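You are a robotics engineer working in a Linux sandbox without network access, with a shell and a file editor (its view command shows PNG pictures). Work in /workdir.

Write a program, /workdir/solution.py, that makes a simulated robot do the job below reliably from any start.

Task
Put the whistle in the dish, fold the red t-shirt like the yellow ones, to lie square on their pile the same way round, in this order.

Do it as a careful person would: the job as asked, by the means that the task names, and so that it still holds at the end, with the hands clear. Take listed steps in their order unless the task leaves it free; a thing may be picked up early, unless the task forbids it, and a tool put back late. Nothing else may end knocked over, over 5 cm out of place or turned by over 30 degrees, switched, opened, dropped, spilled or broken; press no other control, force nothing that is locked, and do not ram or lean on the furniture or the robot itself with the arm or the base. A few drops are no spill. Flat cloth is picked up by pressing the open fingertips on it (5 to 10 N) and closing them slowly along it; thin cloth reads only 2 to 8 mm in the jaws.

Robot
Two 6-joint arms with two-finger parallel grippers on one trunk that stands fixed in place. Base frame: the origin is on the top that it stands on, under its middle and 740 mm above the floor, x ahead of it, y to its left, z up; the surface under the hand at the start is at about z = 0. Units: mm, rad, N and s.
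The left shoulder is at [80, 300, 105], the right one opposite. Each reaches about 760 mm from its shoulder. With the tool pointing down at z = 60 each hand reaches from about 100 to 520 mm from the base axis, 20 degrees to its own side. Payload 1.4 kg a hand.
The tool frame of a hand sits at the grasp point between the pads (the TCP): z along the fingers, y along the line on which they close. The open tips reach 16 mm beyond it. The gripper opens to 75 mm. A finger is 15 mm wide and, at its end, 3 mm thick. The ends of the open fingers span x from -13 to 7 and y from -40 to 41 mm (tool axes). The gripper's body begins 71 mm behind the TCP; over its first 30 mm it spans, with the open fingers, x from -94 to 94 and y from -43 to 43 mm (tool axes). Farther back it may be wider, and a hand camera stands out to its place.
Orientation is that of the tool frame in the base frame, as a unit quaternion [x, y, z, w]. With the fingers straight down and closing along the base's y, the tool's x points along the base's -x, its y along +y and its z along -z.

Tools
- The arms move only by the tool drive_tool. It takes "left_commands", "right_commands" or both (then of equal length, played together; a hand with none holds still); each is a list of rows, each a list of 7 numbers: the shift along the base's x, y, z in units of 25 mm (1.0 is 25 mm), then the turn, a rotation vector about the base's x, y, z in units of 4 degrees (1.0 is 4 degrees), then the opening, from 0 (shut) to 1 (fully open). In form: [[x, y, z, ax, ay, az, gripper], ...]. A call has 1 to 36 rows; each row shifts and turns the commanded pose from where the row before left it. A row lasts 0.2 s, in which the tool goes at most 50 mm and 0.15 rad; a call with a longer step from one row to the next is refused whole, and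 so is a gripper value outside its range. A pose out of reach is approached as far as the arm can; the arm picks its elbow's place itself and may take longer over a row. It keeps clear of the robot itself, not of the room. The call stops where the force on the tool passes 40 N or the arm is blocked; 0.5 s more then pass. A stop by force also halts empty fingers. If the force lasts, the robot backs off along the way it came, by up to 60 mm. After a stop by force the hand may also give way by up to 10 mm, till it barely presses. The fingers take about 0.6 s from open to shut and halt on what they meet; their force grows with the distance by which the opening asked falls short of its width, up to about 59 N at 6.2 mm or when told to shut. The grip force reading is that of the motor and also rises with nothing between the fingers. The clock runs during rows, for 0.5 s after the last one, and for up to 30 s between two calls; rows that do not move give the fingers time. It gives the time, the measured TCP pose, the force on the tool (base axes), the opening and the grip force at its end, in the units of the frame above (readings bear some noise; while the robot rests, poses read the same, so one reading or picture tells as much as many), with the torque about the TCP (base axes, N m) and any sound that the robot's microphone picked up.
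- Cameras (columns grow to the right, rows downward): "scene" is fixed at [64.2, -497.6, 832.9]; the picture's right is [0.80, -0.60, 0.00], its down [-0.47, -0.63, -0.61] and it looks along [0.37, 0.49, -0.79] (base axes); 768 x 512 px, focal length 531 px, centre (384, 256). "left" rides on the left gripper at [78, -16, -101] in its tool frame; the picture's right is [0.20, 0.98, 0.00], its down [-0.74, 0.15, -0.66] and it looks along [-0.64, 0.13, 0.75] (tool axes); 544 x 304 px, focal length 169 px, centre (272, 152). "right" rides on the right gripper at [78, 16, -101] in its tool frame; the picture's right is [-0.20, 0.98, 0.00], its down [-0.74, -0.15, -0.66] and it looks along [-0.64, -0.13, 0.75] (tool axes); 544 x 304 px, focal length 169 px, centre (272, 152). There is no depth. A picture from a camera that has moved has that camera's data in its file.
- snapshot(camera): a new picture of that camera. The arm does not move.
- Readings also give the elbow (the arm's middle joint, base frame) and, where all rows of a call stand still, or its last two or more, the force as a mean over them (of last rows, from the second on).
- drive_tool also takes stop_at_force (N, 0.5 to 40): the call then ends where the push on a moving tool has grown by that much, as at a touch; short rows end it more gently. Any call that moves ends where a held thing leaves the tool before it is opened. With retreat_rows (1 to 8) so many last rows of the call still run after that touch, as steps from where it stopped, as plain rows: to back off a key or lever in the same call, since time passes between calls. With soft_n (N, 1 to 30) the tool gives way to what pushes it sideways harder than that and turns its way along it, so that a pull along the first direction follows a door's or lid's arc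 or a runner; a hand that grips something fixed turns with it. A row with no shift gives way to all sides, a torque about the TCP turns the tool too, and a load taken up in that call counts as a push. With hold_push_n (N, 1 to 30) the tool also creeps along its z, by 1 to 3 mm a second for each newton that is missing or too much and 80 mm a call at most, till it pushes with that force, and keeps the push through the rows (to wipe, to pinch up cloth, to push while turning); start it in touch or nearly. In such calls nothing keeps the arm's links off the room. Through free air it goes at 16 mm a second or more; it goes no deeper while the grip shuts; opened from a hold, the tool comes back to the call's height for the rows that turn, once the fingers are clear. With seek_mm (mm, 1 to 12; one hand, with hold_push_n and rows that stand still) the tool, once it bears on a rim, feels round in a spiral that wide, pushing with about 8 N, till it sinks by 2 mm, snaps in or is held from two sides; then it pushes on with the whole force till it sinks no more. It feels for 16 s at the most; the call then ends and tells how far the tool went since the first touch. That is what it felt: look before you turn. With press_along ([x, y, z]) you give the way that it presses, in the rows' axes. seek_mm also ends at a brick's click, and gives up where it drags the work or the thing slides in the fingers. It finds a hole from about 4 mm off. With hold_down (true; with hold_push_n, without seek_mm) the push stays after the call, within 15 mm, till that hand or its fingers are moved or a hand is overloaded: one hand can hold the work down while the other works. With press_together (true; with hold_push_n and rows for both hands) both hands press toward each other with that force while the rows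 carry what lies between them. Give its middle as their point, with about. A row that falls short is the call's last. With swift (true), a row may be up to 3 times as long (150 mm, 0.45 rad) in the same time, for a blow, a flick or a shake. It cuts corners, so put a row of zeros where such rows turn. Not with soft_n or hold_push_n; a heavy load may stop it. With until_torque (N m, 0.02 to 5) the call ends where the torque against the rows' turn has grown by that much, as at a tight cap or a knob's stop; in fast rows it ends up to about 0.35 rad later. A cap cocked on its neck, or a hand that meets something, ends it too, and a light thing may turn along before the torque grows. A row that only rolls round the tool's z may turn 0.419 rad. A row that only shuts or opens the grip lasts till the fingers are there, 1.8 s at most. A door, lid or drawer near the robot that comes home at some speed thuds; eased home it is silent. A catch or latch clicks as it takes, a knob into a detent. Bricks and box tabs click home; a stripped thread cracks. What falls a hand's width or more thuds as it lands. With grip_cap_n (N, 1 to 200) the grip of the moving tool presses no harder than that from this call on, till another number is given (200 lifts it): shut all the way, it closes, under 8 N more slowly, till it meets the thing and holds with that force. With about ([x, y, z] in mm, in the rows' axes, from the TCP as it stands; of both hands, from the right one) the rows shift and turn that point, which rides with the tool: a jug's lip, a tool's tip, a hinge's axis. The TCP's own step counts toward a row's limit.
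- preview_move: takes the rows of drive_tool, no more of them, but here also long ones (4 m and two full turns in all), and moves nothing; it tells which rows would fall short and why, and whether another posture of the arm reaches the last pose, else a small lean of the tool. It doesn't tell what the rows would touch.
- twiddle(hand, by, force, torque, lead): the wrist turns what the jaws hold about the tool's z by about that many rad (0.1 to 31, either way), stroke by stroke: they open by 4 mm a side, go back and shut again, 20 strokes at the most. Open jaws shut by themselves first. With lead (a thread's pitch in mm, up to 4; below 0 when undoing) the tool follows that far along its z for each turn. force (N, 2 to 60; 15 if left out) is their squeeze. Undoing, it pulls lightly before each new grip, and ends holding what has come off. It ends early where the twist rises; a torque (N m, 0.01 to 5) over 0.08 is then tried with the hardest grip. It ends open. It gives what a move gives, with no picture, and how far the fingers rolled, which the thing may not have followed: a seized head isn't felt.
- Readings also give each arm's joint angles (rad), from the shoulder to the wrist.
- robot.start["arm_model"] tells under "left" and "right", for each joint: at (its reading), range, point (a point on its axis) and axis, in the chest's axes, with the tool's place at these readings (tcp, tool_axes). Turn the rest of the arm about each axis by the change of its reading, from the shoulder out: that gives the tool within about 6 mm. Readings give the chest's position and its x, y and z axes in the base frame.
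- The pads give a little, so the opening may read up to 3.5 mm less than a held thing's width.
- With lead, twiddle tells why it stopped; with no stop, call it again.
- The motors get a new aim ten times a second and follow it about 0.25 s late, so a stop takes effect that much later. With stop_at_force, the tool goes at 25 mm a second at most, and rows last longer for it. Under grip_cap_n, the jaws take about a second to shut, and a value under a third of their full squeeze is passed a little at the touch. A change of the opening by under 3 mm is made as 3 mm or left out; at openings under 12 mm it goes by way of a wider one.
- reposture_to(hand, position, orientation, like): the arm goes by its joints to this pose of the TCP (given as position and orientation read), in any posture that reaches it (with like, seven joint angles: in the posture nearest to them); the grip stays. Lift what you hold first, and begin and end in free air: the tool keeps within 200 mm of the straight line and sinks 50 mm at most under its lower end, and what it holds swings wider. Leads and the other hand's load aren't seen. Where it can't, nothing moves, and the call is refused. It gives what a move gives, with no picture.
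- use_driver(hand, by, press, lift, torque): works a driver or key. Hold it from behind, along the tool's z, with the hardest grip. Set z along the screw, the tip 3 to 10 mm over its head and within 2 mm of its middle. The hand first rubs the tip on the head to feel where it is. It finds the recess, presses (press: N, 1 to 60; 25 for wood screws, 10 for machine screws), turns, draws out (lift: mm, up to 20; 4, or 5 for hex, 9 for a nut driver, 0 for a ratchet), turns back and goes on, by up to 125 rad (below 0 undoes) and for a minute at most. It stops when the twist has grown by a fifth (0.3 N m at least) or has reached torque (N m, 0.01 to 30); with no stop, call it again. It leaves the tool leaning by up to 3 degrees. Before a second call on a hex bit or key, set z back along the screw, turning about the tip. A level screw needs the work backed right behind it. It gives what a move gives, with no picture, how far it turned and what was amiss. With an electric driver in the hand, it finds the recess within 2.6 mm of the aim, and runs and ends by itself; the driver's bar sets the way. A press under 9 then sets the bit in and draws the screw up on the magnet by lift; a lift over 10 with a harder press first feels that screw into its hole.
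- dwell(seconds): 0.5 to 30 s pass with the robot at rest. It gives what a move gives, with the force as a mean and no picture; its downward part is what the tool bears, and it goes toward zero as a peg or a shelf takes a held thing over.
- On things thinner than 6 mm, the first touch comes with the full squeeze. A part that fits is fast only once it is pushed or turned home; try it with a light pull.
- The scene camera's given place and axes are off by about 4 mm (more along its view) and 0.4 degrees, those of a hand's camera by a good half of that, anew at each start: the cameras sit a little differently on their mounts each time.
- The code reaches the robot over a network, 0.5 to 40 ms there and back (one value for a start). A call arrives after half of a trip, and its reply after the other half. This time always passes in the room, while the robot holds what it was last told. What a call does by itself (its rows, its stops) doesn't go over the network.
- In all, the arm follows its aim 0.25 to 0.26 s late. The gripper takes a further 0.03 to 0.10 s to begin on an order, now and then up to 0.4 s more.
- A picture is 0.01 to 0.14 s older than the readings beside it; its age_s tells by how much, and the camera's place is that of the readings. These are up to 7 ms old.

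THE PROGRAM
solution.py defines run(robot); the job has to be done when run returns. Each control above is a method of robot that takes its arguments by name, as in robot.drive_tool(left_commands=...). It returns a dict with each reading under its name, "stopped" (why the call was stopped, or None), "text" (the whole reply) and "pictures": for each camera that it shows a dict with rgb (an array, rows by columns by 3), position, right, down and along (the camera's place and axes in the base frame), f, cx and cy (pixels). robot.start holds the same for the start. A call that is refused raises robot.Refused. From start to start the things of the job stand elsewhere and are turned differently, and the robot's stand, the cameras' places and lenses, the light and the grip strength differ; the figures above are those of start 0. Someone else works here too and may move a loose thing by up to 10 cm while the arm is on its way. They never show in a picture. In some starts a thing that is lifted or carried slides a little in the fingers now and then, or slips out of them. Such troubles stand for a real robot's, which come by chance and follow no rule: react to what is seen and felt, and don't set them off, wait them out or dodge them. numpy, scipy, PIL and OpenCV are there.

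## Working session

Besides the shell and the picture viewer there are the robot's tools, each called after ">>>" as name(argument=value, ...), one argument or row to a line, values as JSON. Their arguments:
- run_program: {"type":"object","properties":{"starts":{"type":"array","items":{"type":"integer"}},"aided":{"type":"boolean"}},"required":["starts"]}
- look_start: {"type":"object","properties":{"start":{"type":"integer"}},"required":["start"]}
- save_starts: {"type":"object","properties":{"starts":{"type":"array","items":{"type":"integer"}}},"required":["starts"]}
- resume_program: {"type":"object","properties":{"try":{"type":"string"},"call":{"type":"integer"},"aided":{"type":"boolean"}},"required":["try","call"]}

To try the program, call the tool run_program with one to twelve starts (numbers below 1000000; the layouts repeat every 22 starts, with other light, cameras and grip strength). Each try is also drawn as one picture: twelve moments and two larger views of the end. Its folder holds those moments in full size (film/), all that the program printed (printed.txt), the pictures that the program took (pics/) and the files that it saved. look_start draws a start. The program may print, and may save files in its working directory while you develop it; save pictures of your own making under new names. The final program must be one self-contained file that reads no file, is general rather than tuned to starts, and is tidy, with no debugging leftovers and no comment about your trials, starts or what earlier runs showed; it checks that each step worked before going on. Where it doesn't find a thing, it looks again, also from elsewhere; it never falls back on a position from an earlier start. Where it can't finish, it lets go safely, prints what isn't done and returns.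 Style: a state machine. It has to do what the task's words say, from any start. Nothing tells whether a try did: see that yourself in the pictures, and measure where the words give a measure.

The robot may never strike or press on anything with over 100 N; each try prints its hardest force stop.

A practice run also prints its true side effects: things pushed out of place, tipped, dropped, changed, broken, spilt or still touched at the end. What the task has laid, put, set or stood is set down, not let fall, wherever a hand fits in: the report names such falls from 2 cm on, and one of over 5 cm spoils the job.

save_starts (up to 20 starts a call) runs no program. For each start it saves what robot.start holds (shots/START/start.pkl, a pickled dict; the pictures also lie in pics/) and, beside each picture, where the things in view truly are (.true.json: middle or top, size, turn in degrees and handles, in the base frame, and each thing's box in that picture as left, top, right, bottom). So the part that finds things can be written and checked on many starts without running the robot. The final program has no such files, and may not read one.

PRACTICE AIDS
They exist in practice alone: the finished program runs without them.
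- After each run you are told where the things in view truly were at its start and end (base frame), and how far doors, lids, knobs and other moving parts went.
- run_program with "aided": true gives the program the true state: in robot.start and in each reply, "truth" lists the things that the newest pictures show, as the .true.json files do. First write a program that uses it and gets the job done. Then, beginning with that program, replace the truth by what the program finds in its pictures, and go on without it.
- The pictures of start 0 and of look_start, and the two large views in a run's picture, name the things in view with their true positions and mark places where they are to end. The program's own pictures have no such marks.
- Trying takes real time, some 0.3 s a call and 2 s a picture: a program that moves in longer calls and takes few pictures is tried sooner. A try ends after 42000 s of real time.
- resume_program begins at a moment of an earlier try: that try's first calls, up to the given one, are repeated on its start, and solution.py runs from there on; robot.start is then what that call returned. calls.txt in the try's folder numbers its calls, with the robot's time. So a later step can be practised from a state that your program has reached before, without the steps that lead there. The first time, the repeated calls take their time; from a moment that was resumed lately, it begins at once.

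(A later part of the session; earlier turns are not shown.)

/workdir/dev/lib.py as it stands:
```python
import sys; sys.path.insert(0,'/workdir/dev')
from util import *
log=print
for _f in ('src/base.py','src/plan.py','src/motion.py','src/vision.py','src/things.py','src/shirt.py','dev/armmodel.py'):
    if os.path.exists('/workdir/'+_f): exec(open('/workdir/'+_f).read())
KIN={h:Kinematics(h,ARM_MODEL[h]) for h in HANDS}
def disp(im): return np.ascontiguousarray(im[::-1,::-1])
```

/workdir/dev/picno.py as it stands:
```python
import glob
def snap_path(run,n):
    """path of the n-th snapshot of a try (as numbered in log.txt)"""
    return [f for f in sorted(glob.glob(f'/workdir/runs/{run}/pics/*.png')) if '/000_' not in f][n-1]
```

View /workdir/dev/m1.png

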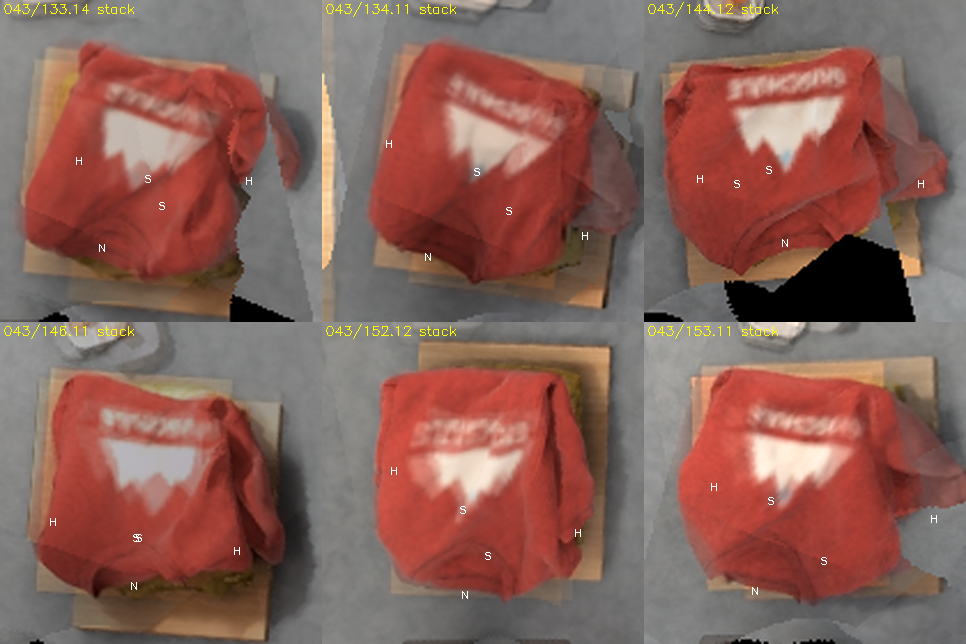

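View /workdir/dev/m0.png

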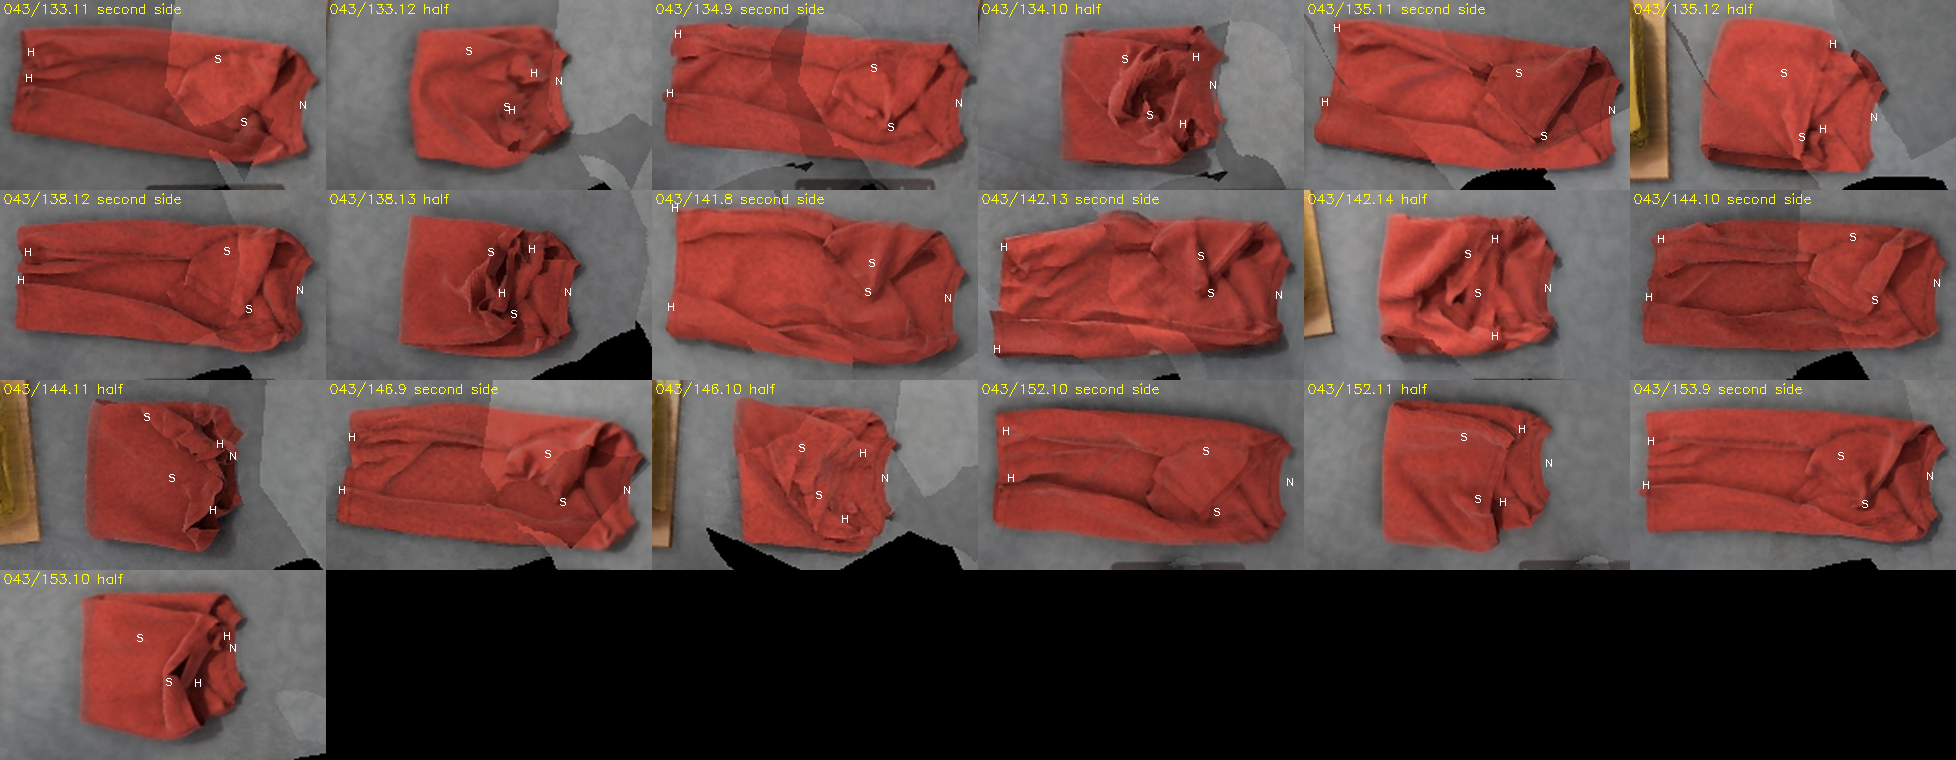

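```bash
cd /workdir && export PYTHONDONTWRITEBYTECODE=1 && cat dev/snaps.py; for s in 134 138 152 153; do echo $s; grep -E 'PEEK|^turn|^stack' runs/043_start$s/log.txt | cut -c1-160; done; sed -n '/STATE fold_in_half/,/STATE inspect/p' runs/043_start134/log.txt | cut -c1-170
```

```text
"""snaps.py RUNDIR x,y,z n1 n2 ...: crops of these snapshots round a point"""
exec(open('/workdir/dev/lib.py').read())
from picno import snap_path
def crop_at(d,n,c3,mm=float(os.environ.get('MM',190)),size=int(os.environ.get('SIZE',380))):
    c=load_pic(snap_path(d,int(n))); uv,z=project(c,c3); r=int(min(mm*c['f']/max(z,60),200)); u,v=np.clip(uv.astype(int),0,np.array(c['rgb'].shape[1::-1]))
    im=np.pad(c['rgb'],((300,300),(300,300),(0,0)))[v+300-r:v+300+r,u+300-r:u+300+r,::-1]
    im=cv2.resize(im,(size,size),interpolation=cv2.INTER_CUBIC); cv2.putText(im,f"{d.split('start')[-1]} #{n}",(3,14),0,.5,(0,255,255),1); return im
if __name__=='__main__':
    ims=[]
    for spec in sys.argv[1:]:
        d,p,ns=spec.split(':'); ims+=[crop_at(d,n,vec(*eval(p))) for n in ns.split(',')]
    montage(ims,int(os.environ.get('COLS',4)),'/workdir/dev/m0.png')
134
turn [[381,-59,0],[437,-348,0]] {left:[319,-51,15] right:[208,-321,15]} [0,0,0] 0.52 0
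PEEK 56
turn [[285,-35,0],[198,-28,0]] {left:[278,-158,20] right:[183,-149,20]} [23,253,0] 1.30 0.27
PEEK 66
stack [[288,-8,0],[185,-8,0]] 200 <293,256 -9d 213x194> [378,242,66] 1.12 0
PEEK 79
PEEK 82
138
turn [[396,-66,0],[427,-363,0]] {left:[306,-55,15] right:[215,-337,15]} [0,0,0] 0.70 0
PEEK 76
turn [[287,-38,0],[205,-36,0]] {left:[285,-140,20] right:[195,-133,20]} [13.75,243,0] 1.29 0.34
PEEK 86
152
turn [[373,-51,0],[438,-337,0]] {left:[317,-45,15] right:[211,-316,15]} [0,0,0] 0.49 0
PEEK 61
turn [[297,-41,0],[195,-36,0]] {left:[294,-147,20] right:[184,-138,20]} [16.65,250,0] 0.97 0.44
PEEK 71
stack [[307,-19,0],[170,-16,0]] 206 <319,281 0d 220x175> [407,281,66] 0.95 0.11
PEEK 84
PEEK 87
153
turn [[401,-56,0],[445,-350,0]] {left:[311,-48,15] right:[226,-331,15]} [0,0,0] 0.74 0
PEEK 56
turn [[302,-38,0],[199,-38,0]] {left:[300,-147,20] right:[190,-136,20]} [13.15,250,0] 0.96 0.17
PEEK 66
stack [[316,-1,0],[190,2,0]] 198 <296,276 0d 220x190> [383,276,66] 0.96 0.29
PEEK 79
PEEK 82
STATE fold_in_half
[155] w2094 t242.5 | l [272, -158, 88] F[-1, 1, -1] w22.6 g0 | r [177, -161, 85] F[1, 0, 0] w22.4 g0 
[156] snap 62 left 
  rehearse left 1 [4.53,0.71,-0]
[157] snap 63 right 
  rehearse right 1 [5.16,-2.70,-0]
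[158] w2098 t245.3 | l [303, -15, 86] F[1, 0, 0] w44.5 g0 
[159] w2100 t247.5 | r [166, -12, 85] F[-1, 2, 2] w45.5 g0 
[160] snap 64 left 
  aim left [1,-1,0] wrong 0 3564
[161] snap 65 right 
  aim right [-7,10,0] wrong 0 4347
[162] w2115 t249.6 | l [303, -18, 34] F[0, 0, 0] w44.5 g0 | r [163, -2, 31] F[-2, -1, 6] w45.2 g0 
[163] w2350 t259.7 | l [289, -38, 22] F[2, 1, 8] w4.4 g18 | r [182, -13, 22] F[-1, 0, 7] w3.1 g54 
turn [[285,-35,0],[198,-28,0]] {left:[278,-158,20] right:[183,-149,20]} [23,253,0] 1.30 0.27
      l [296,-21,14] z[-0.30,-0.30,-0.90] y[0.50,0.80,-0.40] r [172,1,14] z[0.70,0.20,-0.70] y[-0.60,0.70,-0.40]
      l [281,-71,105] z[-0.20,-0.40,-0.90] y[0.50,0.70,-0.50] r [184,-50,105] z[0.70,0.40,-0.70] y[-0.60,0.80,-0.10]
      l [286,-22,105] z[-0.10,-0.20,-1] y[0.50,0.80,-0.20] r [188,2,105] z[0.60,0.60,-0.60] y[-0.70,0.70,0.10]
      l [291,29,105] z[-0.10,-0.20,-1] y[0.50,0.80,-0.20] r [192,53,105] z[0.40,0.70,-0.60] y[-0.70,0.60,0.30]
      l [296,80,105] z[-0.10,-0.10,-1] y[0.50,0.80,-0.10] r [198,102,105] z[0.40,0.80,-0.50] y[-0.70,0.60,0.30]
      l [301,131,105] z[-0.10,0.10,-1] y[0.50,0.80,-0] r [203,152,105] z[0.50,0.80,-0.30] y[-0.80,0.60,0.30]
      l [305,183,105] z[-0.10,0.10,-1] y[0.50,0.80,-0] r [209,201,105] z[0.50,0.80,-0.30] y[-0.80,0.60,0.30]
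      l [305,183,105] z[-0.10,0.10,-1] y[0.50,0.80,-0] r [209,201,105] z[0.50,0.80,-0.30] y[-0.80,0.60,0.30]
      l [305,183,105] z[-0.10,0.10,-1] y[0.50,0.80,-0] r [209,201,105] z[0.50,0.80,-0.30] y[-0.50,0.60,0.60]
      l [302,141,139] z[0,0,-1] y[0.40,0.90,0] r [204,161,139] z[0.40,0.80,-0.40] y[-0.30,0.60,0.80]
      l [298,88,162] z[0.20,-0.10,-1] y[0.20,1,-0.10] r [198,110,162] z[0.30,0.90,-0.40] y[-0.40,0.50,0.70]
      l [293,29,170] z[0.20,-0.20,-1] y[0.10,1,-0.10] r [192,52,170] z[0.30,0.90,-0.30] y[-0.20,0.40,0.90]
      l [288,-30,163] z[0.10,-0.10,-1] y[-0.10,1,-0.10] r [186,-6,163] z[0.20,0.90,-0.40] y[0.10,0.40,0.90]
      l [283,-82,142] z[0.10,-0.20,-1] y[-0.20,1,-0.20] r [182,-61,142] z[0.20,0.80,-0.50] y[0.40,0.40,0.80]
      l [278,-123,109] z[0.10,-0.20,-1] y[-0.40,0.90,-0.20] r [181,-109,109] z[0.20,0.80,-0.50] y[0.60,0.30,0.70]
      l [274,-150,67] z[-0.20,-0.30,-0.90] y[-0.60,0.80,-0.10] r [179,-137,67] z[0.10,0.70,-0.70] y[0.70,0.40,0.60]
      l [274,-160,20] z[-0.20,-0.30,-0.90] y[-0.60,0.80,-0.10] r [177,-146,20] z[0.20,0.60,-0.80] y[0.70,0.50,0.50]
[164] w2397 t261.3 | l [286, -60, 106] F[-1, 1, -2] w4.4 g19 | r [170, -62, 113] F[0, 1, 0] w2.9 g55 
[165] w2570 t268.3 | l [278, -156, 50] F[-1, 1, 0] w4.4 g18 | r [175, -156, 35] F[0, 0, 2] w2.6 g55 
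[166] w2599 t269.3 | l [278, -158, 38] F[1, -2, 1] w4.4 g18 | r [176, -155, 33] F[0, 0, 3] w2.6 g56 
PEEK 66
[167] snap 66 scene {own_corners:[[203,-143,6],[293,-144,27],[213,-102,15],[296,-68,5]] neck:[257,-197,2] lies_open:0.29 top_z:51}
[168] snap 67 left 
[169] snap 68 right 
[170] w2664 t271.7 | l [271, -191, 80] F[1, -1, -2] w22.4 g0 | r [168, -193, 91] F[0, 1, -1] w22.6 g0 
STATE inspect
```

```bash
cd /workdir && export PYTHONDONTWRITEBYTECODE=1 && MM=170 SIZE=330 COLS=6 python3 dev/snaps.py runs/043_start134:235,-140,20:66,67,68 runs/043_start138:235,-130,20:86,87,88 runs/043_start152:235,-130,20:71,72,73 runs/043_start153:235,-130,20:66,67,68  runs/043_start153:200,276,160:79,80,81 runs/043_start134:200,276,160:79,80,81
```

```text
Traceback (most recent call last):
  File "/workdir/dev/snaps.py", line 11, in <module>
    d,p,ns=spec.split(':'); ims+=[crop_at(d,n,vec(*eval(p))) for n in ns.split(',')]
                                  ~~~~~~~^^^^^^^^^^^^^^^^^^^
  File "/workdir/dev/snaps.py", line 5, in crop_at
    c=load_pic(snap_path(d,int(n))); uv,z=project(c,c3); r=int(min(mm*c['f']/max(z,60),200)); u,v=np.clip(uv.astype(int),0,np.array(c['rgb'].shape[1::-1]))
               ~~~~~~~~~^^^^^^^^^^
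  File "/workdir/dev/picno.py", line 4, in snap_path
    return [f for f in sorted(glob.glob(f'/workdir/runs/{run}/pics/*.png')) if '/000_' not in f][n-1]
           ~~~~~~~~~~~~~~~~~~~~~~~~~~~~~~~~~~~~~~~~~~~~~~~~~~~~~~~~~~~~~~~~~~~~~~~~~~~~~~~~~~~~~^^^^^
IndexError: list index out of range
```

View /workdir/dev/m0.png

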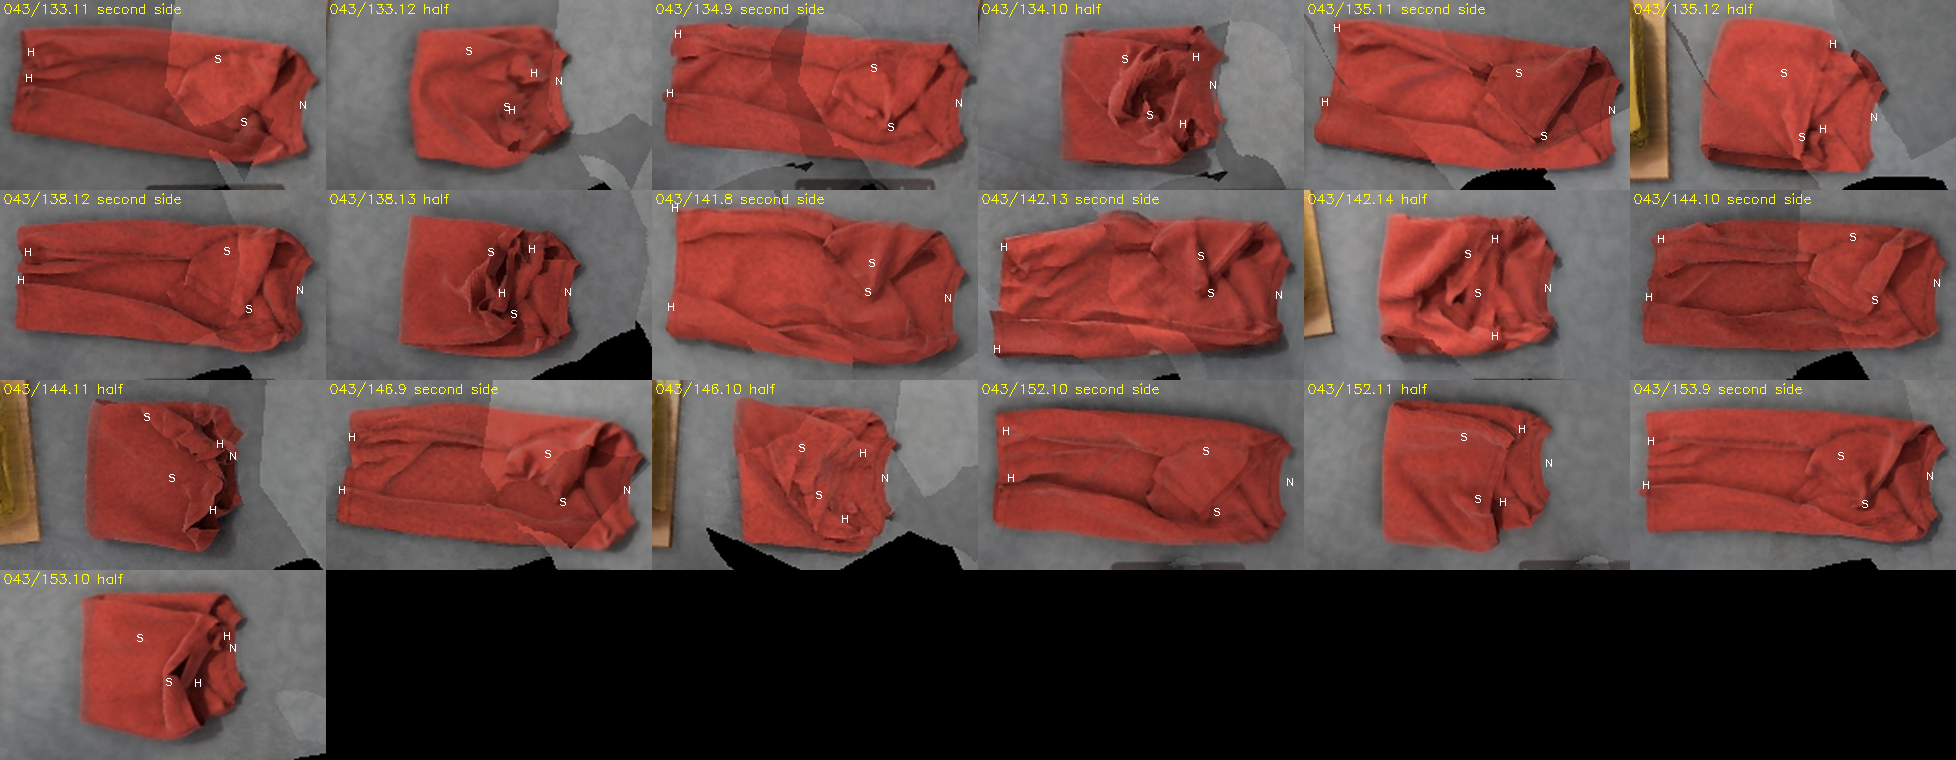

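```bash
cd /workdir && export PYTHONDONTWRITEBYTECODE=1 && MM=170 SIZE=330 COLS=6 python3 dev/snaps.py 043_start134:235,-140,20:66,67,68 043_start138:235,-130,20:86,87,88 043_start152:235,-130,20:71,72,73 043_start153:235,-130,20:66,67,68  043_start153:200,276,160:79,80,81 043_start134:200,276,160:79,80,81
```

```text
(no output)
```

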